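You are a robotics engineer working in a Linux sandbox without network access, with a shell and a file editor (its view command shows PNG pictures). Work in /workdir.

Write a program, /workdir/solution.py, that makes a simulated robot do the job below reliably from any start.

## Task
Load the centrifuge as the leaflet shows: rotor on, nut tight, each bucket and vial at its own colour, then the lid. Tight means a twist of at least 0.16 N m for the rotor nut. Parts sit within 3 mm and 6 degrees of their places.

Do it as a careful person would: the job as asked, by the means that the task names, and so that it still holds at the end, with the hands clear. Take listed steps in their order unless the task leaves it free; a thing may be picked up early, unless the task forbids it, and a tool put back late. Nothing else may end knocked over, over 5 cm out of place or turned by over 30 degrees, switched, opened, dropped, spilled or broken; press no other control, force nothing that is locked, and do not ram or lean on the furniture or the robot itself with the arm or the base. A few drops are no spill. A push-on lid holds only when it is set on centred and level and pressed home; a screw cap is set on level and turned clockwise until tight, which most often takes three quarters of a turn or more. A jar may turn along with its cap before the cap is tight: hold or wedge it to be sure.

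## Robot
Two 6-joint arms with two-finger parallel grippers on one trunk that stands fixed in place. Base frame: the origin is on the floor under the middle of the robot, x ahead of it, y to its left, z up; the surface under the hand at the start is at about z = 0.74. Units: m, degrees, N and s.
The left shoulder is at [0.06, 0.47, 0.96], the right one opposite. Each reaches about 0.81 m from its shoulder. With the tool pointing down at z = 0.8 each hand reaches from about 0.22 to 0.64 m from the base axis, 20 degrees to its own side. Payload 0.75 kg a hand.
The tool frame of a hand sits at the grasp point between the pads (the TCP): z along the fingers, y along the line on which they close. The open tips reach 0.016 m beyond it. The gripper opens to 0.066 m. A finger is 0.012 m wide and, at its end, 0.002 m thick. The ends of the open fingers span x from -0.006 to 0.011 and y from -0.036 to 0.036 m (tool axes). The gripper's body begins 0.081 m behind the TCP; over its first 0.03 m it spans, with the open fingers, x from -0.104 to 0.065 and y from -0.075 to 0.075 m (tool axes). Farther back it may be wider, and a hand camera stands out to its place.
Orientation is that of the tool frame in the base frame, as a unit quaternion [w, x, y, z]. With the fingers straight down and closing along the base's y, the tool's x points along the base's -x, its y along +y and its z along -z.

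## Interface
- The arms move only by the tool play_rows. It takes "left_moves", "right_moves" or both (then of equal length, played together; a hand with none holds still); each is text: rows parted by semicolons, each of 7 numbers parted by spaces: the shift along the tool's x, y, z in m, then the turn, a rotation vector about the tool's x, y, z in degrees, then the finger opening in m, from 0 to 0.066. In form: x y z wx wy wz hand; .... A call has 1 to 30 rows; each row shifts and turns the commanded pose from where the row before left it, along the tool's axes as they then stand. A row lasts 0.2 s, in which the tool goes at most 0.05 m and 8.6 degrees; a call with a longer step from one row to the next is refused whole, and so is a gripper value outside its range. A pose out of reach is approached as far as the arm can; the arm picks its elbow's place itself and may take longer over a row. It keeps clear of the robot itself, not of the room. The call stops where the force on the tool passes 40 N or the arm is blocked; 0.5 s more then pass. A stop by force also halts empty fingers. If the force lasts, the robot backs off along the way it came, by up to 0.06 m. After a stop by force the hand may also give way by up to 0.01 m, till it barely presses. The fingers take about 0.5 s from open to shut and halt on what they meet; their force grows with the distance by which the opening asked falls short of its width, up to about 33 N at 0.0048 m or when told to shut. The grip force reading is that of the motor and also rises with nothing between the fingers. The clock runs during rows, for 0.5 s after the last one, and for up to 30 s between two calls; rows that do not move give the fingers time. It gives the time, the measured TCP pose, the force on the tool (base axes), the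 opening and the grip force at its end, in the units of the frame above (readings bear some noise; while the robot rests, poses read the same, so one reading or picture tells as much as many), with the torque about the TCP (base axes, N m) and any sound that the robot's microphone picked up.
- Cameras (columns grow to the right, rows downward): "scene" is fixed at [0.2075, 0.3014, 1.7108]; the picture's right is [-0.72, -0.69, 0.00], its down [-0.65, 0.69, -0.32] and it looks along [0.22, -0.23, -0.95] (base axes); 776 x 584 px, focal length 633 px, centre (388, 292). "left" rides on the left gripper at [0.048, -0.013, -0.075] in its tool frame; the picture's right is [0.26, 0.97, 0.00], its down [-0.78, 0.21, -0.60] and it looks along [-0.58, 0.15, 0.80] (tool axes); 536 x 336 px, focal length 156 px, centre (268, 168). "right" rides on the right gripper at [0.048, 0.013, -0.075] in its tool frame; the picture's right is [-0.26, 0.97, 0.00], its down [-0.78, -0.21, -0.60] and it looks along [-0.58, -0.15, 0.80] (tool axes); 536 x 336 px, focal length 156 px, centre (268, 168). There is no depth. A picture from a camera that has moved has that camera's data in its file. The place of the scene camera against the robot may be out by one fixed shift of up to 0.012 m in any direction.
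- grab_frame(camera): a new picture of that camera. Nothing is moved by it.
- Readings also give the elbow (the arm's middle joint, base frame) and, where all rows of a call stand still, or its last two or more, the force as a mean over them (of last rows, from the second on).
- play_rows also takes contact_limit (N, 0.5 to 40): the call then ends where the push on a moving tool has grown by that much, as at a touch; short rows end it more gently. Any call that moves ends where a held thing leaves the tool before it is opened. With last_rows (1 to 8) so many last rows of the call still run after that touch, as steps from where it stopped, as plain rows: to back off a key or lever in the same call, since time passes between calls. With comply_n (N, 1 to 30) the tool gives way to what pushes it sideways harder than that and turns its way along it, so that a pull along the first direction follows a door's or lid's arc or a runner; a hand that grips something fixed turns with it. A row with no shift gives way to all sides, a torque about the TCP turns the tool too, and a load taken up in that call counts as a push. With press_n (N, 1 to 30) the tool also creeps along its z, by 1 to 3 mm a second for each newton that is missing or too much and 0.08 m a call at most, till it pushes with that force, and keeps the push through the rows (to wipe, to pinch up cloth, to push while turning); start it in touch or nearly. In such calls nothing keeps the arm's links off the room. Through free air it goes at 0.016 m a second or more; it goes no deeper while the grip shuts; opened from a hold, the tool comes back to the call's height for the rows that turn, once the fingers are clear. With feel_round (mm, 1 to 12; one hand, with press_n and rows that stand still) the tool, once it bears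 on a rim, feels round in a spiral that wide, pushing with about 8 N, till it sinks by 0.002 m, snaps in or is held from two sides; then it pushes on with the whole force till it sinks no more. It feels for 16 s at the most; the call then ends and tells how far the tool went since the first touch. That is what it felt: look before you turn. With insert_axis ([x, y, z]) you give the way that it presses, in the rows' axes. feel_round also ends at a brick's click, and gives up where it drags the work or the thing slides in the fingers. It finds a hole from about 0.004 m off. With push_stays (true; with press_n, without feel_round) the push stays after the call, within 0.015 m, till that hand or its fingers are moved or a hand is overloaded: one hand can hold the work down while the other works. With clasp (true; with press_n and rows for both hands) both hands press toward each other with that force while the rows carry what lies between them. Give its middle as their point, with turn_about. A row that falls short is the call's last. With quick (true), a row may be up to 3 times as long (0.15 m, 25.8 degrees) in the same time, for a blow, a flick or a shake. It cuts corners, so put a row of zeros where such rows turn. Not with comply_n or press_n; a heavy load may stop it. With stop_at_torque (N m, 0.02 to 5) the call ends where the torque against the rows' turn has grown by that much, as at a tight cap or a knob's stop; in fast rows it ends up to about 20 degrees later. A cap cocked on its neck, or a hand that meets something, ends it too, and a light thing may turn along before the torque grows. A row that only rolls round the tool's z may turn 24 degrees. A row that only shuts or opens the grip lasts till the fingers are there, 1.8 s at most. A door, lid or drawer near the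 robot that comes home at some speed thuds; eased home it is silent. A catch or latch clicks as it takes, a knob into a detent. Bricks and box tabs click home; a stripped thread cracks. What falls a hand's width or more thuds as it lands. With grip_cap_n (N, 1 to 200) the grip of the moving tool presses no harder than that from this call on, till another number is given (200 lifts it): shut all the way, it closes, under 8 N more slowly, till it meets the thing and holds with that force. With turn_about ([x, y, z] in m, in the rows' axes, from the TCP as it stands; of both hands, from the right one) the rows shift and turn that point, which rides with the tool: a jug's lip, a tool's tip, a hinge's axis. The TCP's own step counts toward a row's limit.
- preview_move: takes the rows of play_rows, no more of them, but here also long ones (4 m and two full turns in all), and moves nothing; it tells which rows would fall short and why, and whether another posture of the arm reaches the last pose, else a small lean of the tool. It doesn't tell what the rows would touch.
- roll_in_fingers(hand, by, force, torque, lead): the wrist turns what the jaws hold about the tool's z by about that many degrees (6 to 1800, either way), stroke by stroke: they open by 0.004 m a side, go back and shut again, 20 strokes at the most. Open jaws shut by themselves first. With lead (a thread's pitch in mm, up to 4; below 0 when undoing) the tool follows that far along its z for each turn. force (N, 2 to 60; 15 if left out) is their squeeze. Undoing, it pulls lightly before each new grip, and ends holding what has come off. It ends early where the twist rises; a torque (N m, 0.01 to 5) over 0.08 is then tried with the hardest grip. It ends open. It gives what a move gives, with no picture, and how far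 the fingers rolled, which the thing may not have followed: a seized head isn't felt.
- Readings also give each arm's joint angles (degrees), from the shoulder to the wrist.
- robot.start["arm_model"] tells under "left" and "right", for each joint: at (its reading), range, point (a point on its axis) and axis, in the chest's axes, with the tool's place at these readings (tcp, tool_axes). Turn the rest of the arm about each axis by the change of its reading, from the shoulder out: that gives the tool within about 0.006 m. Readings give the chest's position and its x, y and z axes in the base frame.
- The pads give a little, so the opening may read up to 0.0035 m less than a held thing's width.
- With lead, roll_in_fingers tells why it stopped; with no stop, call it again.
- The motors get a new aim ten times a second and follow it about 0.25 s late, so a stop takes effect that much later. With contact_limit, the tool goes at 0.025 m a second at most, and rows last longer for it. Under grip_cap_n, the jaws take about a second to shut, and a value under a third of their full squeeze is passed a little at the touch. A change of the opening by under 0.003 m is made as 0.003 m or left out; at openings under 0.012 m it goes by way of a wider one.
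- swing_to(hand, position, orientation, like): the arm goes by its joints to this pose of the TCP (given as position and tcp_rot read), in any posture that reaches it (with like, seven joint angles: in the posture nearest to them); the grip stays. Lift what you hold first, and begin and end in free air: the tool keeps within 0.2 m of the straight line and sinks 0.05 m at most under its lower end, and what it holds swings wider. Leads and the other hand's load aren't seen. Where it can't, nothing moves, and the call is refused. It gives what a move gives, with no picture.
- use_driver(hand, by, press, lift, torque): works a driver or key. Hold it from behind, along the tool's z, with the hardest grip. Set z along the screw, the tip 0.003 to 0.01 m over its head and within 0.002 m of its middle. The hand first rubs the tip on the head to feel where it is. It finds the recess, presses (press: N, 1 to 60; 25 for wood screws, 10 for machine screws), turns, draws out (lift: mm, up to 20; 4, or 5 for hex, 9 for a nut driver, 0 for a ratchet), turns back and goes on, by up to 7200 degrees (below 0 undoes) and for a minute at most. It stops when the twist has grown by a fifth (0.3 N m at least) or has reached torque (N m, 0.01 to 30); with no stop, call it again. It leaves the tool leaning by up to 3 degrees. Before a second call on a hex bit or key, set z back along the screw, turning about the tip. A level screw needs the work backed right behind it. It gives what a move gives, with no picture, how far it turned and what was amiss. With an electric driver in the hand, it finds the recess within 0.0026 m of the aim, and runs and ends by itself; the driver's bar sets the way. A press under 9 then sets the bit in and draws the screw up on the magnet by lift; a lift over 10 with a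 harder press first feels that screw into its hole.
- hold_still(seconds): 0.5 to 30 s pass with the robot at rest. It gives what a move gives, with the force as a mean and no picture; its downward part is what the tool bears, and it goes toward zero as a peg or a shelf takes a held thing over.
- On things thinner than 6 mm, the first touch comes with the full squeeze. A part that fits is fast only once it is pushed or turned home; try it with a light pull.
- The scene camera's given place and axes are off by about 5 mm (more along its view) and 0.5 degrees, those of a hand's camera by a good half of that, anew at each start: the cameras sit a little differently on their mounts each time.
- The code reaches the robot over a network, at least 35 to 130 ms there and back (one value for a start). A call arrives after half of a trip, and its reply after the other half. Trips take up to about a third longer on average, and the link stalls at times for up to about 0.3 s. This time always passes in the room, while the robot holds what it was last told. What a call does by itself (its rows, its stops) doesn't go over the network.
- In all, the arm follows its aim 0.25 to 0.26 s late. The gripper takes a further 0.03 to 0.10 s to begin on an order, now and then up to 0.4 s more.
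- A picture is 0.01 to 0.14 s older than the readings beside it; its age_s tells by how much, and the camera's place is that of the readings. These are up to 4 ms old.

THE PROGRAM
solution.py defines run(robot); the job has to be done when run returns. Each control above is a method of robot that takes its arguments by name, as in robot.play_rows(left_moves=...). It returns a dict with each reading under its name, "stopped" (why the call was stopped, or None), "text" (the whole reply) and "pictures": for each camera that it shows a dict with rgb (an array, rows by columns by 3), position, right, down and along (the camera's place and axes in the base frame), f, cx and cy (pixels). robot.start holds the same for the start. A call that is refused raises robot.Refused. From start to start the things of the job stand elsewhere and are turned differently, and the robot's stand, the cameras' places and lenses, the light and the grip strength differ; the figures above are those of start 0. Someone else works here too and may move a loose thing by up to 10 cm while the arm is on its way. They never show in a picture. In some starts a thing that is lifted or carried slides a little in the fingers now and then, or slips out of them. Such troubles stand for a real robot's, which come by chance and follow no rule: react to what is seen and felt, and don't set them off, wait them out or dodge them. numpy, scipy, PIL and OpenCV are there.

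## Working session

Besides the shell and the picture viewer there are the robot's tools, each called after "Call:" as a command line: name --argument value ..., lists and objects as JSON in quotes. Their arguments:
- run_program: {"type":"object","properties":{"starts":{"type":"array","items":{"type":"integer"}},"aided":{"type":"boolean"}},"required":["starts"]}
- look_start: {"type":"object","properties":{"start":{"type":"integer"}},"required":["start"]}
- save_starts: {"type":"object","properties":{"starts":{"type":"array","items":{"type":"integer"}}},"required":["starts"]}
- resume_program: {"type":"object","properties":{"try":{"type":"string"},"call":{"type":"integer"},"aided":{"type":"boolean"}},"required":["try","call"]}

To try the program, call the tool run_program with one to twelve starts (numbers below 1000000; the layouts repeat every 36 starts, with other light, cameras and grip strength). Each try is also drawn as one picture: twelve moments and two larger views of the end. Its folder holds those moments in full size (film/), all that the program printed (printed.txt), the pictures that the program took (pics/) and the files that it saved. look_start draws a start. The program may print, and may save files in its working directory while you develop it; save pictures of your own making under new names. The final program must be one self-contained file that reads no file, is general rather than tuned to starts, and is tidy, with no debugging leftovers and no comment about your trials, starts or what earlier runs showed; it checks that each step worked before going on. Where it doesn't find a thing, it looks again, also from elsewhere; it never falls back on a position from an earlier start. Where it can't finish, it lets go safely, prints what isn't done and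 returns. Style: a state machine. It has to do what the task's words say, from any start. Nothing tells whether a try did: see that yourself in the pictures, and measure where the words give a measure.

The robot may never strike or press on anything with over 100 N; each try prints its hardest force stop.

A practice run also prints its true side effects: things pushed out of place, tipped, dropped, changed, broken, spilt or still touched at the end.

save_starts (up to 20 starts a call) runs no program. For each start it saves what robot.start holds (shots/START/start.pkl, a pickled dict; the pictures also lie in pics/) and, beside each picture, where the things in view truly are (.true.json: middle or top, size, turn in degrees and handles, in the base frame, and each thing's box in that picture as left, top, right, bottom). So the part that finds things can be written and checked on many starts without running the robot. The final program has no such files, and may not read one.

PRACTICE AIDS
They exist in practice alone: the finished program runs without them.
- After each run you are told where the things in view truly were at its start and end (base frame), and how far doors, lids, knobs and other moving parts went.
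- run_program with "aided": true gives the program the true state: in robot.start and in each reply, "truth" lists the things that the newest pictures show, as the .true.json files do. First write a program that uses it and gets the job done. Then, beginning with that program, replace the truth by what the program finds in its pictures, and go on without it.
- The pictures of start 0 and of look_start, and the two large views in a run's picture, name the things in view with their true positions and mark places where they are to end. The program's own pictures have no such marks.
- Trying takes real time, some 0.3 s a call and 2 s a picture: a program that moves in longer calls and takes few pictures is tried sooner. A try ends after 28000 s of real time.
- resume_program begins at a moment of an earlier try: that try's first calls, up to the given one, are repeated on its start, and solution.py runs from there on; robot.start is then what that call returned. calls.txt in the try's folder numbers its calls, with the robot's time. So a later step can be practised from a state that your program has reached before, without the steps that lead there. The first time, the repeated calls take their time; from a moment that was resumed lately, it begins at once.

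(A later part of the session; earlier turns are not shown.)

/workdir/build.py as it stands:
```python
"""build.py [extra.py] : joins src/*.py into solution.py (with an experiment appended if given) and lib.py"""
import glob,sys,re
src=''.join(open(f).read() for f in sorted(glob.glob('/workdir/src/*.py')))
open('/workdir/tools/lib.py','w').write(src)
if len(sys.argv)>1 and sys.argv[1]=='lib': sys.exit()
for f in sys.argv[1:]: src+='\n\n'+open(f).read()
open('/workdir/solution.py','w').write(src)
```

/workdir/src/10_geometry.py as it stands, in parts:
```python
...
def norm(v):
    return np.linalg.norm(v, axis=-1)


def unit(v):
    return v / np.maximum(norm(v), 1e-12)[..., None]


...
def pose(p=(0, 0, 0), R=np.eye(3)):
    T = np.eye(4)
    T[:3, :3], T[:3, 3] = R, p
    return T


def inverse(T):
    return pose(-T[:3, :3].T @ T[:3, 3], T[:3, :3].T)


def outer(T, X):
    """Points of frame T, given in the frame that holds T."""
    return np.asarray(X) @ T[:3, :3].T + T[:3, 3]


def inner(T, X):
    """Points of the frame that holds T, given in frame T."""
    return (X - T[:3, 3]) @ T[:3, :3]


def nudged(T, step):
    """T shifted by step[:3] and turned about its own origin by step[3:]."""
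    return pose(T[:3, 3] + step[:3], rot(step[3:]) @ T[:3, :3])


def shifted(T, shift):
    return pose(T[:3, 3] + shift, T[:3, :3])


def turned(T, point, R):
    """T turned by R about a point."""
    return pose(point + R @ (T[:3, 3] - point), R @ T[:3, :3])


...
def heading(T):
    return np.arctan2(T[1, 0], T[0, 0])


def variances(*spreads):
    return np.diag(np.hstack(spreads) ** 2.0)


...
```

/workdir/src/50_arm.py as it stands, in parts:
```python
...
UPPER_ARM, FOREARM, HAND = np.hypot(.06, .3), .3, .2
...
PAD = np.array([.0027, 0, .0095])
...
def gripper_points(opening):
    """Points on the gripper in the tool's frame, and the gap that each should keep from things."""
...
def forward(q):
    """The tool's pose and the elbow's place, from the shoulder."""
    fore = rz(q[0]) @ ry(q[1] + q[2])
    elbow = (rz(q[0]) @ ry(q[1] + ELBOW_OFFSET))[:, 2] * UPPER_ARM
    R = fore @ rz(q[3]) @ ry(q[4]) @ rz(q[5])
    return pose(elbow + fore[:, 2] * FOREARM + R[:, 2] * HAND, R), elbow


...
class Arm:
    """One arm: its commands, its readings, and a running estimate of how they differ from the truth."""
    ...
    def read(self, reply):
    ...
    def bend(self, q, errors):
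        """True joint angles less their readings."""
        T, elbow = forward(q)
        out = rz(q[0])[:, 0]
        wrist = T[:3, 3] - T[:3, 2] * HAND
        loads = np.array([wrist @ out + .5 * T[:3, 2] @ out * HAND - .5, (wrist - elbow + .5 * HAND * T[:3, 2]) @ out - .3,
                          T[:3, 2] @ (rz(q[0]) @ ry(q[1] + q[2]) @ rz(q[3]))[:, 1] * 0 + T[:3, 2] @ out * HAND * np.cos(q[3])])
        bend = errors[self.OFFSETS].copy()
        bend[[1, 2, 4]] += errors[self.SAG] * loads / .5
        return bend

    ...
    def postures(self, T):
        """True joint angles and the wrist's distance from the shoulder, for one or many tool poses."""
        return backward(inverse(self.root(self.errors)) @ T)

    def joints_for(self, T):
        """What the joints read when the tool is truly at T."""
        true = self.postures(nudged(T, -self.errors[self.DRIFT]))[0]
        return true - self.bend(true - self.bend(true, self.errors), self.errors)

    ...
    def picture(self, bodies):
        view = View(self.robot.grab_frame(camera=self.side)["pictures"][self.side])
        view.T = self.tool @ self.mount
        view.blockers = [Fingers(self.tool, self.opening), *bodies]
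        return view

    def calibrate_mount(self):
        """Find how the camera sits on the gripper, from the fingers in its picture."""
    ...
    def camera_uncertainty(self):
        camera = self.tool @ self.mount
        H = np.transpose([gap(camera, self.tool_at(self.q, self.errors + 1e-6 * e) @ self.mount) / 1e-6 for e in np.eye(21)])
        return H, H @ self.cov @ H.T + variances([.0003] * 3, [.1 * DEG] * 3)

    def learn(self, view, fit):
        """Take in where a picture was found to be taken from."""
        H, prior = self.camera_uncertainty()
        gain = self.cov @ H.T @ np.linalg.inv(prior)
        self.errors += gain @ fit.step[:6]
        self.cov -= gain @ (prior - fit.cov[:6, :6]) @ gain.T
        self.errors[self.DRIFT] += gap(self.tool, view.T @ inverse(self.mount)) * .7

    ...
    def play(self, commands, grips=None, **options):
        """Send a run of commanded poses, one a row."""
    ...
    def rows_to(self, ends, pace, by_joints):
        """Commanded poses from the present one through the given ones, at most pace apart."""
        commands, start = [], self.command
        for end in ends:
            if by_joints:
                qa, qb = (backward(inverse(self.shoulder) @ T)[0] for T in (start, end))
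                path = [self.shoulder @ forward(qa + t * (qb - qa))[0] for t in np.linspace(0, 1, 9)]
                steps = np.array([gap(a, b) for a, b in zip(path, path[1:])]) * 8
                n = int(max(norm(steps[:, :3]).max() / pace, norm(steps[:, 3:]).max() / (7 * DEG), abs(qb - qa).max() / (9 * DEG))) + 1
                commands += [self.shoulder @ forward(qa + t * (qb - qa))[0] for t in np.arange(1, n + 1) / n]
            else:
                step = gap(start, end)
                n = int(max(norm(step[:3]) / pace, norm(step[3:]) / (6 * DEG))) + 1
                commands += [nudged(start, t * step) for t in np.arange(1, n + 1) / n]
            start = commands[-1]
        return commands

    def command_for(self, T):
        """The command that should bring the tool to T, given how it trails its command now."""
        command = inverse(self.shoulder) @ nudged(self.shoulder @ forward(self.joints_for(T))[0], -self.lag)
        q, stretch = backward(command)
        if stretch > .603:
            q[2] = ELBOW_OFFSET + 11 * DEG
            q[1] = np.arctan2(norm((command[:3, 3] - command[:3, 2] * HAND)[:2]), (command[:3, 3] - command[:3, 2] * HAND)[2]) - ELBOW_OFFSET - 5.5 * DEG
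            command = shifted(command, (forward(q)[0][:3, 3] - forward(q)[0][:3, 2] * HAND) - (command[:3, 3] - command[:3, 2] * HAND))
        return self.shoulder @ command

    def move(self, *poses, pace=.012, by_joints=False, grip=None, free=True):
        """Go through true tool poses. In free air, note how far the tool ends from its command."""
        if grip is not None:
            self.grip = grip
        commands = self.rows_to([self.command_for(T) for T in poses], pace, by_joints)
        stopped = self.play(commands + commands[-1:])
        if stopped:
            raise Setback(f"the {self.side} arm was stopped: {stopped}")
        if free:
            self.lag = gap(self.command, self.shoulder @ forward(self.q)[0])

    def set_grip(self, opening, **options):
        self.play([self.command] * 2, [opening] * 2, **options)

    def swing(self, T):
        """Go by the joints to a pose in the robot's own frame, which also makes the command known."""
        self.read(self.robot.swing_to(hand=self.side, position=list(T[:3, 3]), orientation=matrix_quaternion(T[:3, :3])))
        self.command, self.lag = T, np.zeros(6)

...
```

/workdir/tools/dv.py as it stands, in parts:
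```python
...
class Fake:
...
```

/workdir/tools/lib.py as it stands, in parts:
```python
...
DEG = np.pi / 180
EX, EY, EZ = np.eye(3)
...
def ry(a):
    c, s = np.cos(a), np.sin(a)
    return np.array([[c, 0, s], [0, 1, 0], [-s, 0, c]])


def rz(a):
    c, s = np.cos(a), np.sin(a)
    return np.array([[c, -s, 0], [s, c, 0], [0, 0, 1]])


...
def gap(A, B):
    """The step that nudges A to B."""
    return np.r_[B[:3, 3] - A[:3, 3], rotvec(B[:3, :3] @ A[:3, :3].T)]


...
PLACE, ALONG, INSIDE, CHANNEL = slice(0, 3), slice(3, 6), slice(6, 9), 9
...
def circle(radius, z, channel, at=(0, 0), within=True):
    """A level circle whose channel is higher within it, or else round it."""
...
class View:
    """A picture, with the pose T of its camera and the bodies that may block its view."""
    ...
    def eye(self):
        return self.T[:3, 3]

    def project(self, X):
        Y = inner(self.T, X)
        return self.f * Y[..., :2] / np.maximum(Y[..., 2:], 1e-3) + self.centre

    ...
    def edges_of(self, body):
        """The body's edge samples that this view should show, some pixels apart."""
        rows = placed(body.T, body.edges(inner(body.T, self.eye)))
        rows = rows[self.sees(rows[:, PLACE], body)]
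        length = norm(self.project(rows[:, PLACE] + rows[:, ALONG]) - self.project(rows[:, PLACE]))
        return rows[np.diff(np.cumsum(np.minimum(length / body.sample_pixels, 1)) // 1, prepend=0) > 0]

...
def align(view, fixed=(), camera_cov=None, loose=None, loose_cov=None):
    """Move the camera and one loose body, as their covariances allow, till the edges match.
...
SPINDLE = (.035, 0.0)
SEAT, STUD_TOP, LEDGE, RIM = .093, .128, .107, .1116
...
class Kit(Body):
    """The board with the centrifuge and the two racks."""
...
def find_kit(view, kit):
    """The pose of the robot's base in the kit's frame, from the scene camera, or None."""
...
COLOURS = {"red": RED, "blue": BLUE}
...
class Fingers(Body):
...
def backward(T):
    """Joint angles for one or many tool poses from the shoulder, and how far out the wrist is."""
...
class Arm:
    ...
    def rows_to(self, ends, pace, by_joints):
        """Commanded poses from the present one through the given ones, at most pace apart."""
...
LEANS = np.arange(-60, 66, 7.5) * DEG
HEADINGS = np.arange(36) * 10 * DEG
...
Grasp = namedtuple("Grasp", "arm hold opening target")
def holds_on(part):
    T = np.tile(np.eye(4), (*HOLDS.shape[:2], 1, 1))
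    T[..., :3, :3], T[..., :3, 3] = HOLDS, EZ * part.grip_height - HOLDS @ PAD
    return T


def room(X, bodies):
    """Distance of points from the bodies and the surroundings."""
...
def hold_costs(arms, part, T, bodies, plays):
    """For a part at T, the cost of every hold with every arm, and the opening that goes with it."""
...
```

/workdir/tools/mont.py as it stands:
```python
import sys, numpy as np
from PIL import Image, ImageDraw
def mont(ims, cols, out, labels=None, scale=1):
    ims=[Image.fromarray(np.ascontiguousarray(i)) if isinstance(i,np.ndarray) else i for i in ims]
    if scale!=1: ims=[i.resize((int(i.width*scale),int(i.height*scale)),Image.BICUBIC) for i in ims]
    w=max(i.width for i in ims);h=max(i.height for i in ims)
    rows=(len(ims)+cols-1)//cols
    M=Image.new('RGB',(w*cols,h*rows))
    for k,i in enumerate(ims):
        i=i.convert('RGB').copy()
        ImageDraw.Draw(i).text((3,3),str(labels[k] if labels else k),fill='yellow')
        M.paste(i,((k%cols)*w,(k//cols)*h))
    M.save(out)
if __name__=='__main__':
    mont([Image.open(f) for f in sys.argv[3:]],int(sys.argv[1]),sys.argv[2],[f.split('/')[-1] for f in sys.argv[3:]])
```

```bash
cd /workdir && mkdir -p exp && python - <<'E'
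p='src/50_arm.py'; s=open(p).read()
old=s[s.index("        loads = np.array([wrist"):s.index("        bend = errors[self.OFFSETS].copy()")]
s=s.replace(old,"""        hand = wrist + .5 * HAND * T[:3, 2]
        loads = np.array([hand @ out - .5, (hand - elbow) @ out - .3, (hand - wrist) @ out * np.cos(q[3])])
""")
old=s[s.index("    def command_for"):s.index("    def move(")]
s=s.replace(old,'''    def command_for(self, T):
        """The command that should bring the tool to T, given how it trails its command now."""
        command = nudged(forward(self.joints_for(T))[0], -self.lag)
        wrist = command[:3, 3] - command[:3, 2] * HAND
        return self.shoulder @ shifted(command, -unit(wrist) * max(norm(wrist) - .603, 0))

''')
s=s.replace("""            start = commands[-1]
        return commands
""","""            start = commands[-1]
            commands.append(start)
        return commands
""").replace("stopped = self.play(commands + commands[-1:])","stopped = self.play(commands)")
open(p,'w').write(s)
E
cat > src/70_cell.py <<'E'


# ---------------------------------------------------------------- the work cell

def surface_points(part):
    return np.vstack([circle(tube.radius, z, 0)[::4, PLACE] for tube in part.solids for z in (tube.bottom, tube.top)])


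class Cell:
    """The arms, the kit and the parts as they are known, with the moves that all steps share."""

    def __init__(self, robot):
        self.robot, self.kit, self.parts = robot, Kit(), []
        self.arms = [Arm(robot, side) for side in ("left", "right")]
        self.held, self.in_hand, self.active = None, None, None

    def bodies(self, *but):
        return [self.kit] + [part for part in self.parts if part not in but]

    def landmarks(self):
        return [self.kit] + [part for part in self.parts if part.placed and part.kind == "rotor"]

    def look(self, arm, part=None, cov=None):
        """Take a picture with a hand, place it on the kit, and refine the pose of one part in it."""
        if self.held:
            self.held.T = arm.tool @ self.in_hand
        view = arm.picture(self.bodies())
        before, start = part and part.T, view.T
        fit = align(view, [body for body in self.landmarks() if body is not part], arm.camera_uncertainty()[1], part, cov)
        if fit.hits[0] >= max(25, .3 * fit.samples[0]):
            arm.learn(view, fit)
        else:
            view.T = start
        view.blockers[0].T = view.T @ inverse(arm.mount)
        return view, fit

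    def look_in_hand(self, arm, view, slide=.001, swing=2 * DEG):
        """Measure how the held part sits in the fingers."""
        part, tool = self.held, view.T @ inverse(arm.mount)
        part.T = tool @ self.in_hand
        R, pad = tool[:3, :3], outer(tool, PAD)
        twist = lambda axis: np.r_[np.cross(axis, part.T[:3, 3] - pad), axis]
        spread = np.array([np.r_[R[:, 0], 0, 0, 0] * slide, np.r_[R[:, 2], 0, 0, 0] * slide, np.r_[R[:, 1], 0, 0, 0] * .0005,
                           twist(R[:, 1]) * swing, twist(np.cross(R[:, 1], part.T[:3, 2])) * .7 * DEG,
                           twist(part.T[:3, 2]) * (2 * DEG if part.turns else 0)])
        fit = align(view, loose=part, loose_cov=spread.T @ spread)
        self.in_hand = inverse(tool) @ part.T
        return fit

    def clearance(self, arm, tools):
        points = gripper_points(arm.grip if not self.held else arm.opening)[0]
        if self.held:
            points = np.vstack([points, outer(self.in_hand, surface_points(self.held))])
        return room(np.array([outer(T, points) for T in tools]), self.bodies(self.held)).min(1)

    def raised(self, arm, T, level):
        """T lifted to a level, and drawn toward the shoulder as far as the arm's reach demands."""
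        T = shifted(T, EZ * max(level - T[2, 3], 0))
        wrist = T[:3, 3] - T[:3, 2] * HAND - arm.root(arm.errors)[:3, 3]
        excess = norm(wrist[:2]) - np.sqrt(.595 ** 2 - wrist[2] ** 2)
        return shifted(T, -unit(wrist * [1, 1, 0]) * max(excess, 0))

    def travel(self, arm, goal, grip=None):
        """Go to a pose through free air, no higher than it takes to keep clear of things."""
        root, best = arm.root(arm.errors), None
        for level in np.arange(.03, .31, .03):
            stops = [arm.tool, self.raised(arm, arm.tool, level), self.raised(arm, goal, level), goal]
            qs = arm.postures(np.array(stops))[0]
            spare = []
            for k, (a, b) in enumerate(zip(qs, qs[1:])):
                gaps = self.clearance(arm, [root @ forward(a + t * (b - a))[0] for t in np.linspace(0, 1, 25 if k == 1 else 7)])
                spare.append(gaps.min() - min(.028, (gaps[0] - .002, .028, gaps[-1] - .002)[k]))
            if best is None or min(spare) > best[0] + .002:
                best = min(spare), stops
            if min(spare) >= 0:
                break
        arm.lag = np.zeros(6)
        stops = best[1]
        arm.move(*(T for T, before in zip(stops[1:], stops) if T is goal or norm(gap(before, T)) > .006 and norm(gap(T, goal)) > .006),
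                 pace=.03, by_joints=True, grip=grip)
E
cat > exp/harness.py <<'E'
import pickle
np.set_printoptions(precision=2, suppress=True, linewidth=200)
class Rec:
    def __init__(s, robot):
        s._r, s.log, s.start, s.Refused = robot, [], robot.start, robot.Refused
        s.f = open('log.pkl', 'wb'); pickle.dump(('start', {}, robot.start), s.f); s.n = 0; s.last = robot.start
    def __getattr__(s, name):
        def call(**k):
            r = getattr(s._r, name)(**k); s.n += 1
            if 'time' in r: s.last = r
            pickle.dump((name, k, r), s.f); s.f.flush(); return r
        return call
def overlay(v,bodies,k=2,box=None,gamma=.8):
    im=cv2.resize((255*np.clip(v.rgb/255,0,1)**gamma).astype(np.uint8),None,fx=k,fy=k,interpolation=cv2.INTER_CUBIC)
    for i,b in enumerate(bodies):
        for u in (v.project(v.edges_of(b)[:,:3])+.5)*k-.5:
            if abs(u).max()<1e4: cv2.circle(im,(int(u[0]*16),int(u[1]*16)),8,[(255,255,0),(0,255,255),(255,0,255)][min(i,2)],-1,cv2.LINE_AA,4)
    return im
VIEWS=open('views.pkl','wb')
def dbg(rec,v,bodies,tag=''):
    pickle.dump(dict(n=rec.n,tag=tag,T=v.T,bodies=[(type(b).__name__,getattr(b,'colour',None),b.T,getattr(b,'opening',None)) for b in bodies],
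       blockers=[(type(b).__name__,getattr(b,'colour',None),b.T,getattr(b,'opening',None)) for b in v.blockers]),VIEWS); VIEWS.flush()
KINDS={'rotor':Rotor,'nut':Nut,'bucket':Bucket,'vial':Vial,'lid':Lid}
def true_parts(things):
    b=[t for t in things if 'white centri' in t['name']][0]; R=rz((b['yaw']+90)*DEG)
    K=pose(np.r_[b['centre'][:2],.75]-R@[.0225,0,0],R); out=[]
    for t in things:
        n=t['name'].split()
        if n[-1] in KINDS and 'size' in t:
            p=KINDS[n[-1]](None,n[0] if n[0] in COLOURS else None); p.info=t
            c=inner(K,np.array(t['centre'])); R=rz((t['yaw']+90)*DEG-heading(K)) if n[-1]=='rotor' else np.eye(3)
            p.T=pose(c-R[:,2]*p.height/2,R); out.append(p)
    return out
def setup(robot):
    rec=Rec(robot); c=Cell(rec)
    for a in c.arms: a.swing(a.rest)
    r=rec.grab_frame(camera='scene'); v=View(r['pictures']['scene']); base=find_kit(v,c.kit)
    tr=r['truth']; tr=tr['things'] if isinstance(tr,dict) else tr
    c.parts=true_parts(tr)
    for a in c.arms:
        a.base=base; m=a.mount; print(a.side,'mount',a.calibrate_mount(),gap(m,a.mount)*1000)
    return rec,c
E
cat > exp/e1.py <<'E'
def st(rec,a,tag,T=None):
    e=gap(T,a.tool) if T is not None else np.zeros(6)
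    print('%3d %-9s err'%(rec.n,tag),(e[:3]*1000).round(1),(e[3:]/DEG).round(1),'lag',(a.lag[:3]*1000).round(1),'F',a.force,'Tq',a.torque,'op',a.opening)
def look(rec,c,a,part=None,cov=None,tag=''):
    t0=a.tool; p0=part.T if part else None
    v,f=c.look(a,part,cov); e=gap(t0,a.tool)
    s='%3d  look %d/%d d'%(rec.n,f.hits[0],f.samples[0])+str((e[:3]*1000).round(1))+str((e[3:]/DEG).round(1))+' sd'+str((np.sqrt(np.diag(f.cov))[:3]*1000).round(1))
    if part: s+=' part %d/%d '%(f.hits[1],f.samples[1])+str((gap(p0,part.T)[:3]*1000).round(1))+' %.1f'%(gap(p0,part.T)[5]/DEG)
    if c.held:
        h0=c.in_hand; f=c.look_in_hand(a,v); e=gap(h0,c.in_hand); s+=' held %d/%d '%(f.hits[1],f.samples[1])+str((e[:3]*1000).round(1))+str((e[3:]/DEG).round(1))
    print(s); dbg(rec,v,c.landmarks()+[p for p in (part,c.held) if p],tag)
def best(c,p,G,arms):
    O=c.bodies(p); A,op=hold_costs(arms,p,p.T,O,(.007,.003)); B,_=hold_costs(arms,p,G,O,(.003,)); H=holds_on(p)
    if p.turns:
        B2=np.roll(B,18,2); C=A+np.minimum(B,B2); i=np.unravel_index(np.argmin(C),C.shape); tgt=G if B[i]<=B2[i] else G@pose(R=rz(np.pi))
    else:
        C=A+B.min(2)[...,None]; i=np.unravel_index(np.argmin(C),C.shape); k=np.argmin(B[i[:2]]); tgt=G@pose(R=rz(HEADINGS[k]-HEADINGS[i[2]]))
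    print('##',p,arms[i[0]].side,'lean',LEANS[i[1]]/DEG,'cost',C[i].round(1))
    return Grasp(arms[i[0]],H[i[1:]],op[i[1:]],tgt)
def pick(rec,c,p,g):
    a=g.arm
    if c.active not in(None,a): c.travel(c.active,c.active.base@c.active.rest)
    c.active=a
    cov=lambda s:variances([s,s,.0003],[.002,.002,.05 if p.turns else 0])
    c.travel(a,shifted(p.T@g.hold,EZ*.05),grip=g.opening+.01); look(rec,c,a,p,cov(.004))
    T=shifted(p.T@g.hold,EZ*.022); a.move(T,grip=g.opening); st(rec,a,'above',T); look(rec,c,a,p,cov(.002))
    T=p.T@g.hold; a.move(T,pace=.006); st(rec,a,'down',T); look(rec,c,a,p,cov(.001))
    T=p.T@g.hold
    if norm(gap(T,a.tool)[:3])>.001: a.move(T,pace=.006); st(rec,a,'down2',T)
    a.set_grip(0); st(rec,a,'shut',T); look(rec,c,a,p,cov(.002))
    c.held,c.in_hand=p,inverse(a.tool)@p.T; print('    hold err',gap(inverse(g.hold),c.in_hand)*1000)
    T=shifted(a.tool,EZ*.045); a.move(T,pace=.006); st(rec,a,'lift',T); look(rec,c,a,tag='held')
def place(rec,c,p,g,entry,rest=0.):
    a=g.arm; at=lambda h:shifted(g.target,EZ*h)@inverse(c.in_hand)
    c.travel(a,at(entry+.035)); look(rec,c,a)
    for h in(.018,.008,.004):
        T=at(entry+h); a.move(T,pace=.005); st(rec,a,'h%.3f'%h,T); look(rec,c,a)
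    for h in(entry-.002,entry-.007,rest+.003,rest-.003):
        T=at(h); a.move(T,pace=.004,free=False); st(rec,a,'h%.3f'%h,T)
    look(rec,c,a); print('    part at',gap(g.target,p.T)*1000)
def release(rec,c,p,g):
    a=g.arm; a.set_grip(p.width+.008); c.held=None; p.placed=True
    T=shifted(a.tool,EZ*.04); a.move(T); st(rec,a,'up',T); look(rec,c,a,p,variances([.002]*3,[.02,.02,.03 if p.turns else 0])); print('    ends at',gap(g.target,p.T)*1000)
def run(robot):
    rec,c=setup(robot); get=lambda k,col=None:[p for p in c.parts if p.kind==k and p.colour==col][0]
    p=get('rotor'); g=best(c,p,pose((*SPINDLE,SEAT)),c.arms); pick(rec,c,p,g); place(rec,c,p,g,.024); release(rec,c,p,g)
    p=get('rotor nut'); g=best(c,p,pose((*SPINDLE,SEAT+.024)),c.arms); pick(rec,c,p,g); place(rec,c,p,g,.011,.004)
    for k in range(3):
        r=rec.roll_in_fingers(hand=g.arm.side,by=360,lead=1.5,torque=.25); print(r['text'][:900] if k==0 else r['text'][-500:]); rec.grab_frame(camera=g.arm.side)
E
python build.py exp/harness.py exp/e1.py && python - <<'E'
import sys; sys.path.insert(0,'tools')
from dv import *
a=Arm(Fake(start(0)),'left'); print(a.mount[:3,:3].T.round(4).tolist()); a=Arm(Fake(start(0)),'right'); print(a.mount[:3,:3].T.round(4).tolist(), gap(a.reading,a.tool)*1000)
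E
```

```text
[[0.2561, 0.9666, 0.0], [-0.7758, 0.2056, -0.5965], [-0.5766, 0.1528, 0.8026]]
[[-0.2561, 0.9666, 0.0], [-0.7758, -0.2056, -0.5965], [-0.5766, -0.1528, 0.8026]] [ 0.   -0.    0.   -0.9   1.55  0.45]
```

Call:
run_program --starts '[31]' --aided true

```text
start 31: the program crashed; ended at 49 s after 40 calls; force stops 1, the hardest at 52 N; side effects: cf lid is still touched; picture: runs/007_start31/film.png
truly, at the start (base frame, m): white centrifuge middle [0.489, -0.151, 0.814], turned -89.0 degrees; rotor middle [0.575, -0.377, 0.762], turned 79.0 degrees; red bucket middle [0.471, -0.325, 0.773], turned -22.0 degrees; red vial middle [0.403, -0.004, 0.78], turned 91.0 degrees; red bucket middle [0.421, -0.444, 0.773], turned -15.0 degrees; red vial middle [0.334, -0.038, 0.78], turned -72.0 degrees; blue bucket middle [0.438, -0.377, 0.773], turned 91.0 degrees; blue vial middle [0.309, 0.078, 0.78], turned -36.0 degrees; blue bucket middle [0.327, -0.324, 0.773], turned 134.0 degrees; blue vial middle [0.403, 0.048, 0.78], turned 91.0 degrees; centrifuge lid middle [0.601, 0.081, 0.777], turned -19.0 degrees; rotor nut middle [0.354, 0.113, 0.758], turned -99.0 degrees; green kit board middle [0.466, -0.151, 0.758], turned -89.0 degrees; sample label middle [0.536, -0.535, 0.815], turned -90.0 degrees
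truly, at the end (base frame, m): white centrifuge middle [0.489, -0.151, 0.814], turned -90.0 degrees; rotor middle [0.502, -0.151, 0.854], turned 91.0 degrees; red bucket middle [0.471, -0.325, 0.773], turned -22.0 degrees; red vial middle [0.403, -0.004, 0.78], turned 90.0 degrees; red bucket middle [0.421, -0.444, 0.773], turned -15.0 degrees; red vial middle [0.335, -0.038, 0.78], turned -72.0 degrees; blue bucket middle [0.439, -0.377, 0.773], turned 90.0 degrees; blue vial middle [0.31, 0.078, 0.78], turned -36.0 degrees; blue bucket middle [0.327, -0.324, 0.773], turned 134.0 degrees; blue vial middle [0.403, 0.048, 0.78], turned 90.0 degrees; centrifuge lid middle [0.599, 0.079, 0.778], turned -19.0 degrees; rotor nut middle [0.354, 0.113, 0.758], turned -99.0 degrees; green lead middle [0.589, 0.245, 0.743]; green kit board middle [0.467, -0.151, 0.758], turned -90.0 degrees; sample label middle [0.536, -0.535, 0.815], turned -90.0 degrees; purple lead middle [0.59, 0.35, 0.743]
truly, parts that move: brown mailer left inner wall turns from 90 (shut) to 0 (open) degrees: 0 at the start, 0 to 0 on the way, 0 at the end; brown mailer left wall top turns from 90 (shut) to 0 (open) degrees: 0 at the start, 0 to 0 on the way, 0 at the end
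. ]
 25 h0.022    err [-0.4  0.9  1.6] [ 0.2 -0.2  0.1] lag [-1.5 -4.  -9.4] F [0.5 1.1 1.7] Tq [-0.2   0.15  0.  ] op 0.031
 26 h0.017    err [-0.   0.9  4.2] [ 0.2 -0.3  0. ] lag [-1.5 -4.  -9.4] F [1.8 1.8 2.9] Tq [-0.15  0.24  0.  ] op 0.031
 27 h0.003    err [ 2.3  2.  12.9] [ 0.6 -1.1  1. ] lag [-1.5 -4.  -9.4] F [ 1.1  0.4 13.4] Tq [-0.2   0.21  0.11] op 0.031
 28 h-0.003   err [ 2.4  2.1 18.4] [ 0.6 -1.2  1. ] lag [-1.5 -4.  -9.4] F [-6.2 -5.4 17.4] Tq [-0.28  0.29  0.14] op 0.031
 29  look 141/228 d[-0.1 -0.2 -0. ][-0.  0. -0.] sd[0.4 0.2 0.2] held 366/407 [ 4.1 -0.  -1.7][ 0.8 13.2  1.7]
    part at [  -0.76   -0.13   16.42 -116.7   172.3   -15.61]
 31 up        err [ -2.7  -0.5 -15.9] [-1.   1.2 -0.3] lag [ -4.3  -4.5 -25.1] F [ 2.3  1.6 -4.8] Tq [ 0.19 -0.14 -0.01] op 0.04
 32  look 195/284 d[ 0.2 -0.1  0.2][ 0.  0. -0.] sd[0.5 0.2 0.2] part 90/487 [-4.5 -1.4 -1.5] 0.0
    ends at [  -5.28   -1.52   14.88 -100.99  155.38  -15.18]
## rotor nut left lean -59.99999999999999 cost inf
 35  look 80/84 d[-0.2  4.3 10.2][-2.3  2.3 -1.2] sd[1.4 2.8 2.3] part 0/18 [0. 0. 0.] 0.0
 36 above     err [-2.4  4.8 45.4] [-0.9  2.  -0.8] lag [-3.5  7.3 60.7] F [ 9.5 -5.7  9. ] Tq [ 0.04 -1.41  0.25] op 0.0
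 37  look 81/82 d[-0.2 -0.3 -0. ][-0.   0.1 -0. ] sd[1.  2.  1.6] part 0/0 [0. 0. 0.] 0.0
 38 down      err [-4.1  1.8 60.9] [-0.9 -0.2  0.1] lag [  0.3   3.  119.1] F [ 2.1 -2.1 21.8] Tq [ 0.   -2.96  0.73] op 0.0
 39  look 92/97 d[-0.2 -0.1  0.2][0. 0. 0.] sd[0.7 1.4 1. ] part 0/0 [0. 0. 0.] 0.0
Traceback (most recent call last):
  File "solution.py", line 1039, in run
    p=get('rotor nut'); g=best(c,p,pose((*SPINDLE,SEAT+.024)),c.arms); pick(rec,c,p,g); place(rec,c,p,g,.011,.004)
                                                                       ~~~~^^^^^^^^^^^
  File "solution.py", line 1021, in pick
    if norm(gap(T,a.tool)[:3])>.001: a.move(T,pace=.006); st(rec,a,'down2',T)
                                     ~~~~~~^^^^^^^^^^^^^
  File "solution.py", line 792, in move
    raise Setback(f"the {self.side} arm was stopped: {stopped}")
<run_path>.Setback: the left arm was stopped: stopped in row 7 (left hand): the force on the tool passed its limit at 52 N (the readings are from after the stop); the commanded pose is now the measured one
```

```bash
cd /workdir && head -32 runs/007_start31/printed.txt; cat >> tools/dv.py <<'E'
def load(path):
    out=[]
    with open(path,'rb') as f:
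        while True:
            try: out.append(pickle.load(f))
            except Exception: return out
def mk(d):
    n,col,T,op=d
    if n=='Kit': return Kit()
    if n=='Fingers': return Fingers(T,op)
    return getattr(lib,n)(T,col)
def getview(L,d):
    v=View(list(L[d['n']][2]['pictures'].values())[0]); v.T=d['T']; v.blockers=[mk(b) for b in d['blockers']]
    bs=[]
    for b in d['bodies']:
        same=[x for x,y in zip(v.blockers,d['blockers']) if y[0]==b[0] and np.allclose(y[2],b[2])]
        bs.append(same[0] if same else mk(b))
    return v,bs
def show(run,ns,k=2,box=(140,20,400,230),cols=3,marks=True,out='view/a.png',gamma=.8):
    L=load(f'/workdir/runs/{run}/log.pkl'); V={d['n']:d for d in load(f'/workdir/runs/{run}/views.pkl')}; ims=[]
    for n in ns:
        if n in V: v,bs=getview(L,V[n])
        else: v,bs=View(list(L[n][2]['pictures'].values())[0]),[]
        ims.append(overlay(v,bs if marks else [],k,box,gamma))
    mont(ims,cols,'/workdir/'+out,ns)
E
python -c "
import sys; sys.path.insert(0,'tools')
from dv import *
show('007_start31',[7,9,11,14,16,18,20,24,29],2,(110,0,420,240))"
```

```text
left mount True [-0.94 -5.42 -1.31 -0.96  0.08  2.2 ]
right mount True [ 0.02 -0.12  2.58 -0.21  0.46  1.08]
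## rotor right lean 7.499999999999999 cost 0.0
  7  look 28/32 d[-8.1 -1.4  0.3][ 0.7 -0.8 -0.5] sd[1.  0.8 0.5] part 463/489 [3.6 0.1 0. ] 0.5
  8 above     err [ 2.3  0.1 -0.9] [-0.   0.2 -0.1] lag [-6.3 -3.7 -8. ] F [-10.2  -0.6   2.1] Tq [ 0.04  0.16 -0.05] op 0.0461
  9  look 26/26 d[-0.2 -0.4 -0.4][-0.  -0.1 -0. ] sd[0.7 0.5 0.3] part 513/522 [-0.  -0.1  0. ] -0.0
 10 down      err [4.5 0.7 4.4] [ 0.1 -0.7  0.1] lag [-1.8 -3.  -3.6] F [3.6 0.4 3.6] Tq [-0.08  0.21  0.04] op 0.0461
 11  look 22/23 d[0. 0. 0.][0. 0. 0.] sd[0.6 0.4 0.3] part 457/477 [-0.1 -0.1  0. ] -0.0
 12 down2     err [ 0.6  0.8 -0.7] [ 0.2 -0.4 -0. ] lag [-1.2 -2.2 -4.3] F [0.5 0.5 1.8] Tq [-0.03 -0.22  0.05] op 0.0461
 13 shut      err [ 0.3  0.6 -0.9] [ 0.  -0.4 -0. ] lag [-1.2 -2.2 -4.3] F [7.8 0.1 4.9] Tq [0.12 0.4  0.02] op 0.031
 14  look 21/21 d[0. 0. 0.][0. 0. 0.] sd[0.9 0.4 0.3] part 397/416 [-0.1  0.2  0. ] -0.2
    hold err [ 0.57 -0.24 -1.04 -1.58  7.06  3.59]
 15 lift      err [ -9.5  -1.9 -22.5] [-0.6  2.7  0.2] lag [-10.7  -4.1 -26.8] F [-0.2 -0.6 -8.9] Tq [ 0.1  -0.23 -0.05] op 0.031
 16  look 8/9 d[0. 0. 0.][0. 0. 0.] sd[1.2 0.9 0.9] held 384/411 [-0.4  0.1 -0.1][ 0.1 -1.3  0.4]
 18  look 200/242 d[-1.   2.2  1.2][ 0.4 -0.3  0.2] sd[0.5 0.2 0.2] held 371/411 [ 0.   0.1 -0.1][-0.1  0.1 -0. ]
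 19 h0.018    err [-0.4 -2.5 -5.3] [-0.3  0.4 -0.2] lag [ -3.6   0.  -11.5] F [6.3 3.6 0.7] Tq [-0.1   0.21  0.01] op 0.031
 20  look 183/248 d[0.6 0.1 0. ][ 0.  -0.1  0. ] sd[0.5 0.2 0.2] held 359/411 [-0.  0. -0.][-0.1 -0.   0. ]
 21 h0.008    err [ 1.9 -1.3  3.2] [ 0.3 -0.1 -0.3] lag [-1.8 -1.3 -8.4] F [2.1 2.2 0.9] Tq [-0.22  0.12  0.02] op 0.031
 22  look 183/248 d[-0.1  0.1 -0.2][-0.   0.1  0.1] sd[0.4 0.2 0.2] held 361/411 [-0.  0.  0.][-0.  0. -0.]
 23 h0.004    err [ 0.3 -2.7 -1. ] [-0.1 -0.1 -0.2] lag [-1.5 -4.  -9.4] F [2.8 1.2 0. ] Tq [-0.08  0.21 -0.03] op 0.031
 24  look 174/251 d[-0.1  0.1  0.2][ 0.  0. -0.] sd[0.4 0.2 0.2] held 365/412 [-0.   0.  -0.1][ 0.  -0.1  0. ]
 25 h0.022    err [-0.4  0.9  1.6] [ 0.2 -0.2  0.1] lag [-1.5 -4.  -9.4] F [0.5 1.1 1.7] Tq [-0.2   0.15  0.  ] op 0.031
 26 h0.017    err [-0.   0.9  4.2] [ 0.2 -0.3  0. ] lag [-1.5 -4.  -9.4] F [1.8 1.8 2.9] Tq [-0.15  0.24  0.  ] op 0.031
 27 h0.003    err [ 2.3  2.  12.9] [ 0.6 -1.1  1. ] lag [-1.5 -4.  -9.4] F [ 1.1  0.4 13.4] Tq [-0.2   0.21  0.11] op 0.031
 28 h-0.003   err [ 2.4  2.1 18.4] [ 0.6 -1.2  1. ] lag [-1.5 -4.  -9.4] F [-6.2 -5.4 17.4] Tq [-0.28  0.29  0.14] op 0.031
 29  look 141/228 d[-0.1 -0.2 -0. ][-0.  0. -0.] sd[0.4 0.2 0.2] held 366/407 [ 4.1 -0.  -1.7][ 0.8 13.2  1.7]
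    part at [  -0.76   -0.13   16.42 -116.7   172.3   -15.61]
 31 up        err [ -2.7  -0.5 -15.9] [-1.   1.2 -0.3] lag [ -4.3  -4.5 -25.1] F [ 2.3  1.6 -4.8] Tq [ 0.19 -0.14 -0.01] op 0.04
 32  look 195/284 d[ 0.2 -0.1  0.2][ 0.  0. -0.] sd[0.5 0.2 0.2] part 90/487 [-4.5 -1.4 -1.5] 0.0
    ends at [  -5.28   -1.52   14.88 -100.99  155.38  -15.18]
## rotor nut left lean -59.99999999999999 cost inf
 35  look 80/84 d[-0.2  4.3 10.2][-2.3  2.3 -1.2] sd[1.4 2.8 2.3] part 0/18 [0. 0. 0.] 0.0
```

View /workdir/view/a.png

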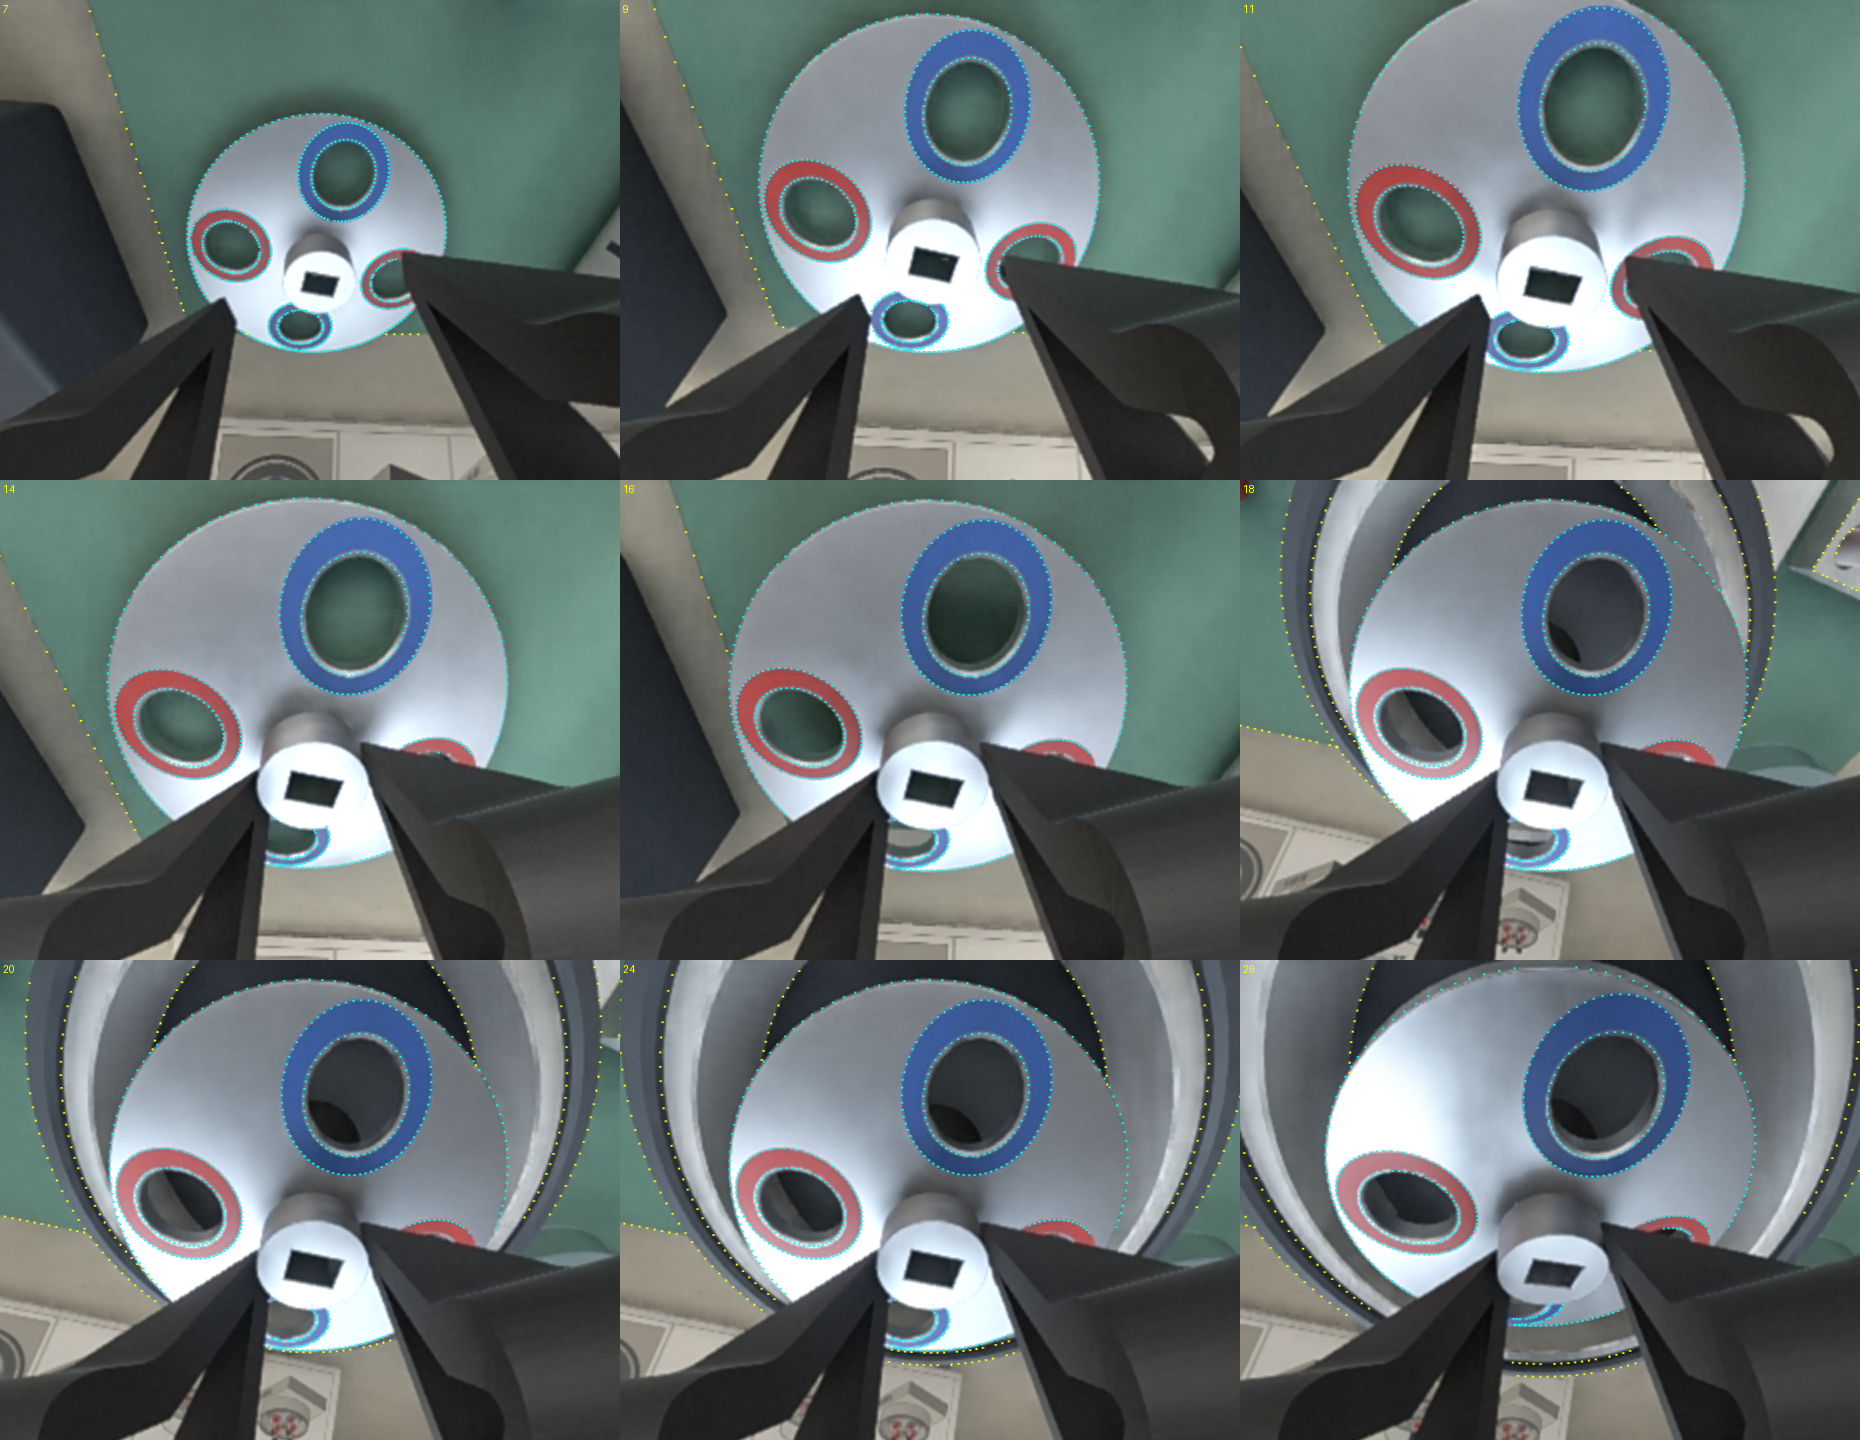

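```bash
cd /workdir && cat > exp/e2.py <<'E'
def run(robot):
    rec=Rec(robot); c=Cell(rec)
    for a in c.arms: a.swing(a.rest)
    a=c.arms[0]
    def show(tag):
        qc=backward(inverse(a.shoulder)@a.command)[0]; e=gap(a.command,a.reading)
        print('%-8s'%tag,((a.q-qc)/DEG).round(2),(e[:3]*1000).round(1),a.force)
    for D,lean in ((.66,35),(.56,20)):
        T=pose((.06+D,.47,.0),ry(np.pi-lean*DEG)); T=turned(T,np.array([.06,.47,0]),rz(-1.0)); T[2,3]=.96
        up=lambda h,dy=0:shifted(T,EZ*h+T[:3,1]*dy)
        go=lambda *P,pace=.005,**k:a.play(a.rows_to(P,pace,False),**k)
        a.play(a.rows_to([up(.03)],.03,True)); print('stretch',backward(inverse(a.shoulder)@T)[1]); show('arrive')
        for k in range(3): a.play([a.command]*2); show('still')
        for k in range(4): go(shifted(a.command,EZ*1e-5)); show('tiny')
        for rep in range(3):
            go(up(.035),up(.015)); show('15')
            for h in(.012,.009,.006,.003,0): go(up(h)); show('%.3f'%h)
        for dy in (1,2,3,4,3,2,1,0,-1,-2,-1,0): go(up(0,dy*.001)); show('y%d'%dy)
        for rep in range(4): go(up(.03),up(0),pace=.003); show('slow')
        for rep in range(4): go(up(.03),up(0),pace=.015); show('fast')
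        for rep in range(3): go(up(.03)); go(up(0),contact_limit=6); show('climit')
E
python build.py exp/harness.py exp/e2.py
```

```text
(no output)
```

Call:
run_program --starts '[31]'

```text
start 31: the program ran to its end; ended at 179 s after 106 calls; force stops 0; side effects: none; picture: runs/008_start31/film.png
truly, at the start (base frame, m): white centrifuge middle [0.489, -0.151, 0.814], turned -89.0 degrees; rotor middle [0.575, -0.377, 0.762], turned 79.0 degrees; red bucket middle [0.471, -0.325, 0.773], turned -22.0 degrees; red vial middle [0.403, -0.004, 0.78], turned 91.0 degrees; red bucket middle [0.421, -0.444, 0.773], turned -15.0 degrees; red vial middle [0.334, -0.038, 0.78], turned -72.0 degrees; blue bucket middle [0.438, -0.377, 0.773], turned 91.0 degrees; blue vial middle [0.309, 0.078, 0.78], turned -36.0 degrees; blue bucket middle [0.327, -0.324, 0.773], turned 134.0 degrees; blue vial middle [0.403, 0.048, 0.78], turned 91.0 degrees; centrifuge lid middle [0.601, 0.081, 0.777], turned -19.0 degrees; rotor nut middle [0.354, 0.113, 0.758], turned -99.0 degrees; green kit board middle [0.466, -0.151, 0.758], turned -89.0 degrees; sample label middle [0.536, -0.535, 0.815], turned -90.0 degrees
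truly, at the end (base frame, m): white centrifuge middle [0.489, -0.151, 0.814], turned -89.0 degrees; rotor middle [0.575, -0.377, 0.762], turned 79.0 degrees; red bucket middle [0.471, -0.325, 0.773], turned -22.0 degrees; red vial middle [0.403, -0.004, 0.78], turned 91.0 degrees; red bucket middle [0.421, -0.444, 0.773], turned -15.0 degrees; red vial middle [0.334, -0.038, 0.78], turned -72.0 degrees; blue bucket middle [0.438, -0.377, 0.773], turned 91.0 degrees; blue vial middle [0.309, 0.078, 0.78], turned -36.0 degrees; blue bucket middle [0.327, -0.324, 0.773], turned 134.0 degrees; blue vial middle [0.403, 0.048, 0.78], turned 91.0 degrees; centrifuge lid middle [0.601, 0.081, 0.777], turned -19.0 degrees; rotor nut middle [0.354, 0.113, 0.758], turned -99.0 degrees; green kit board middle [0.466, -0.151, 0.758], turned -89.0 degrees; sample label middle [0.536, -0.535, 0.815], turned -90.0 degrees; brown mailer left inner wall middle [0.415, -0.631, 0.741], turned to 0.0 degrees (shut 90.0, open 0.0); brown mailer left wall top middle [0.415, -0.665, 0.741], turned to 0.0 degrees (shut 90.0, open 0.0)
truly, parts that move: brown mailer left inner wall turns from 90 (shut) to 0 (open) degrees: 0 at the start, 0 to 0 on the way, 0 at the end; brown mailer left wall top turns from 90 (shut) to 0 (open) degrees: 0 at the start, 0 to 0 on the way, 0 at the end
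    [ 0.1  -1.    0.69 -0.   -0.85  0.41] [0.7 0.6 6.4] [ 4.5 -5.7  2.2]
0.003    [ 0.11 -1.06  0.89 -0.   -0.93  0.41] [0.5 1.1 5.8] [ 3.2 -7.3  3. ]
0.000    [ 0.11 -1.16  0.97  0.   -1.12  0.51] [0.7 0.9 6.5] [ 2.5 -5.7  2.4]
15       [ 0.11 -0.74  1.06 -0.1  -1.29  0.41] [0.6 0.5 2. ] [ 3.5 -7.4  1.8]
0.012    [ 0.13 -0.83  1.22 -0.1  -1.37  0.41] [0.5 0.9 2. ] [ 4.1 -6.1  2.6]
0.009    [ 0.13 -0.95  1.22 -0.1  -1.39  0.41] [0.5 0.9 3.1] [ 2.3 -4.1  2.6]
0.006    [ 0.14 -1.07  1.12 -0.09 -1.23  0.41] [0.6 1.1 4.8] [ 3.6 -6.1  2.6]
0.003    [ 0.13 -1.12  0.9  -0.09 -1.13  0.41] [0.8 0.6 6.5] [ 2.  -2.3  1.4]
0.000    [ 0.12 -1.23  0.53  0.1  -0.57  0.41] [1.  1.1 9.3] [1.4 0.4 2.8]
y1       [ 0.01 -1.21  0.85  0.15 -0.76  0.28] [-0.1  1.2  7.3] [ 1.7 -4.1  2.8]
y2       [ 0.01 -1.19  0.85  0.2  -0.77  0.24] [0.  1.2 7.1] [-2.8  2.2  0.4]
y3       [-0.1  -1.17  0.84  0.25 -0.78  0.11] [-0.7  0.7  7. ] [-3.   2.6  0.9]
y4       [-0.1  -1.21  0.84  0.27 -0.77  0.18] [-0.6  0.8  7.4] [-1.3  1.5  2. ]
y3       [ 0.02 -1.19  0.84  0.22 -0.77  0.31] [0.2 1.3 7.2] [ 0.7 -1.1  1.2]
y2       [ 0.14 -1.18  0.83  0.18 -0.74  0.44] [1.  1.9 7.1] [ 0.9 -1.2  0.9]
y1       [ 0.26 -1.16  0.84  0.13 -0.75  0.58] [1.9 2.5 6.9] [ 0.6 -0.6  1.4]
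y0       [ 0.39 -1.14  0.85  0.09 -0.75  0.61] [2.8 3.1 6.6] [-2.   3.  -0.2]
y-1      [ 0.34 -1.14  0.75  0.06 -0.75  0.44] [2.6 2.5 7.3] [-5.5  9.5 -1.6]
y-2      [ 0.36 -1.15  0.68  0.11 -0.72  0.57] [3.  2.5 7.8] [-5.4  9.1 -3.1]
y-1      [ 0.24 -1.13  0.64  0.16 -0.66  0.44] [2.1 2.  7.8] [-5.7  8.3 -1.8]
y0       [ 0.13 -1.13  0.63  0.21 -0.66  0.31] [1.3 1.4 7.8] [-3.3  5.4  0.3]
slow     [ 0.14 -1.14  0.71  0.21 -0.67  0.31] [1.2 1.7 7.4] [ 2.9 -3.8  2.8]
slow     [ 0.1  -1.18  0.23  0.2  -0.54  0.31] [ 1.7  0.2 10.8] [ 1.  -1.5  3.2]
slow     [ 0.11 -1.16  0.55  0.2  -0.64  0.31] [1.3 1.1 8.6] [ 2.1 -3.3  4. ]
slow     [ 0.12 -1.21  0.49  0.2  -0.52  0.31] [1.3 1.3 9.3] [-0.9 -0.3  2.5]
fast     [ 0.13 -1.18  0.48  0.2  -0.55  0.31] [1.4 1.2 9.1] [ 1.1 -1.   2.8]
fast     [ 0.11 -1.17  0.17  0.2  -0.42  0.31] [ 1.7  0.4 10.9] [ 1.  -2.   2.5]
fast     [ 0.13 -1.19  1.14  0.21 -1.17  0.31] [1.1 1.8 5.7] [ 2.3 -3.8  3.7]
fast     [ 0.12 -1.18  0.76  0.2  -0.66  0.31] [0.9 1.8 7.5] [ 2.3 -4.2  2.7]
climit   [ 0.02  0.15 -0.29 -0.06  0.35  0.04] [0. 0. 0.] [-3.4  4.2 -2.4]
climit   [ 0.13 -0.69 -0.73 -0.09  0.66 -0.09] [ 1.2 -0.1 10.6] [ 0.  -0.5  3.5]
climit   [-0.04  0.   -0.01  0.12  0.01 -0.01] [0. 0. 0.] [ 0.3 -0.3 -0.7]
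```

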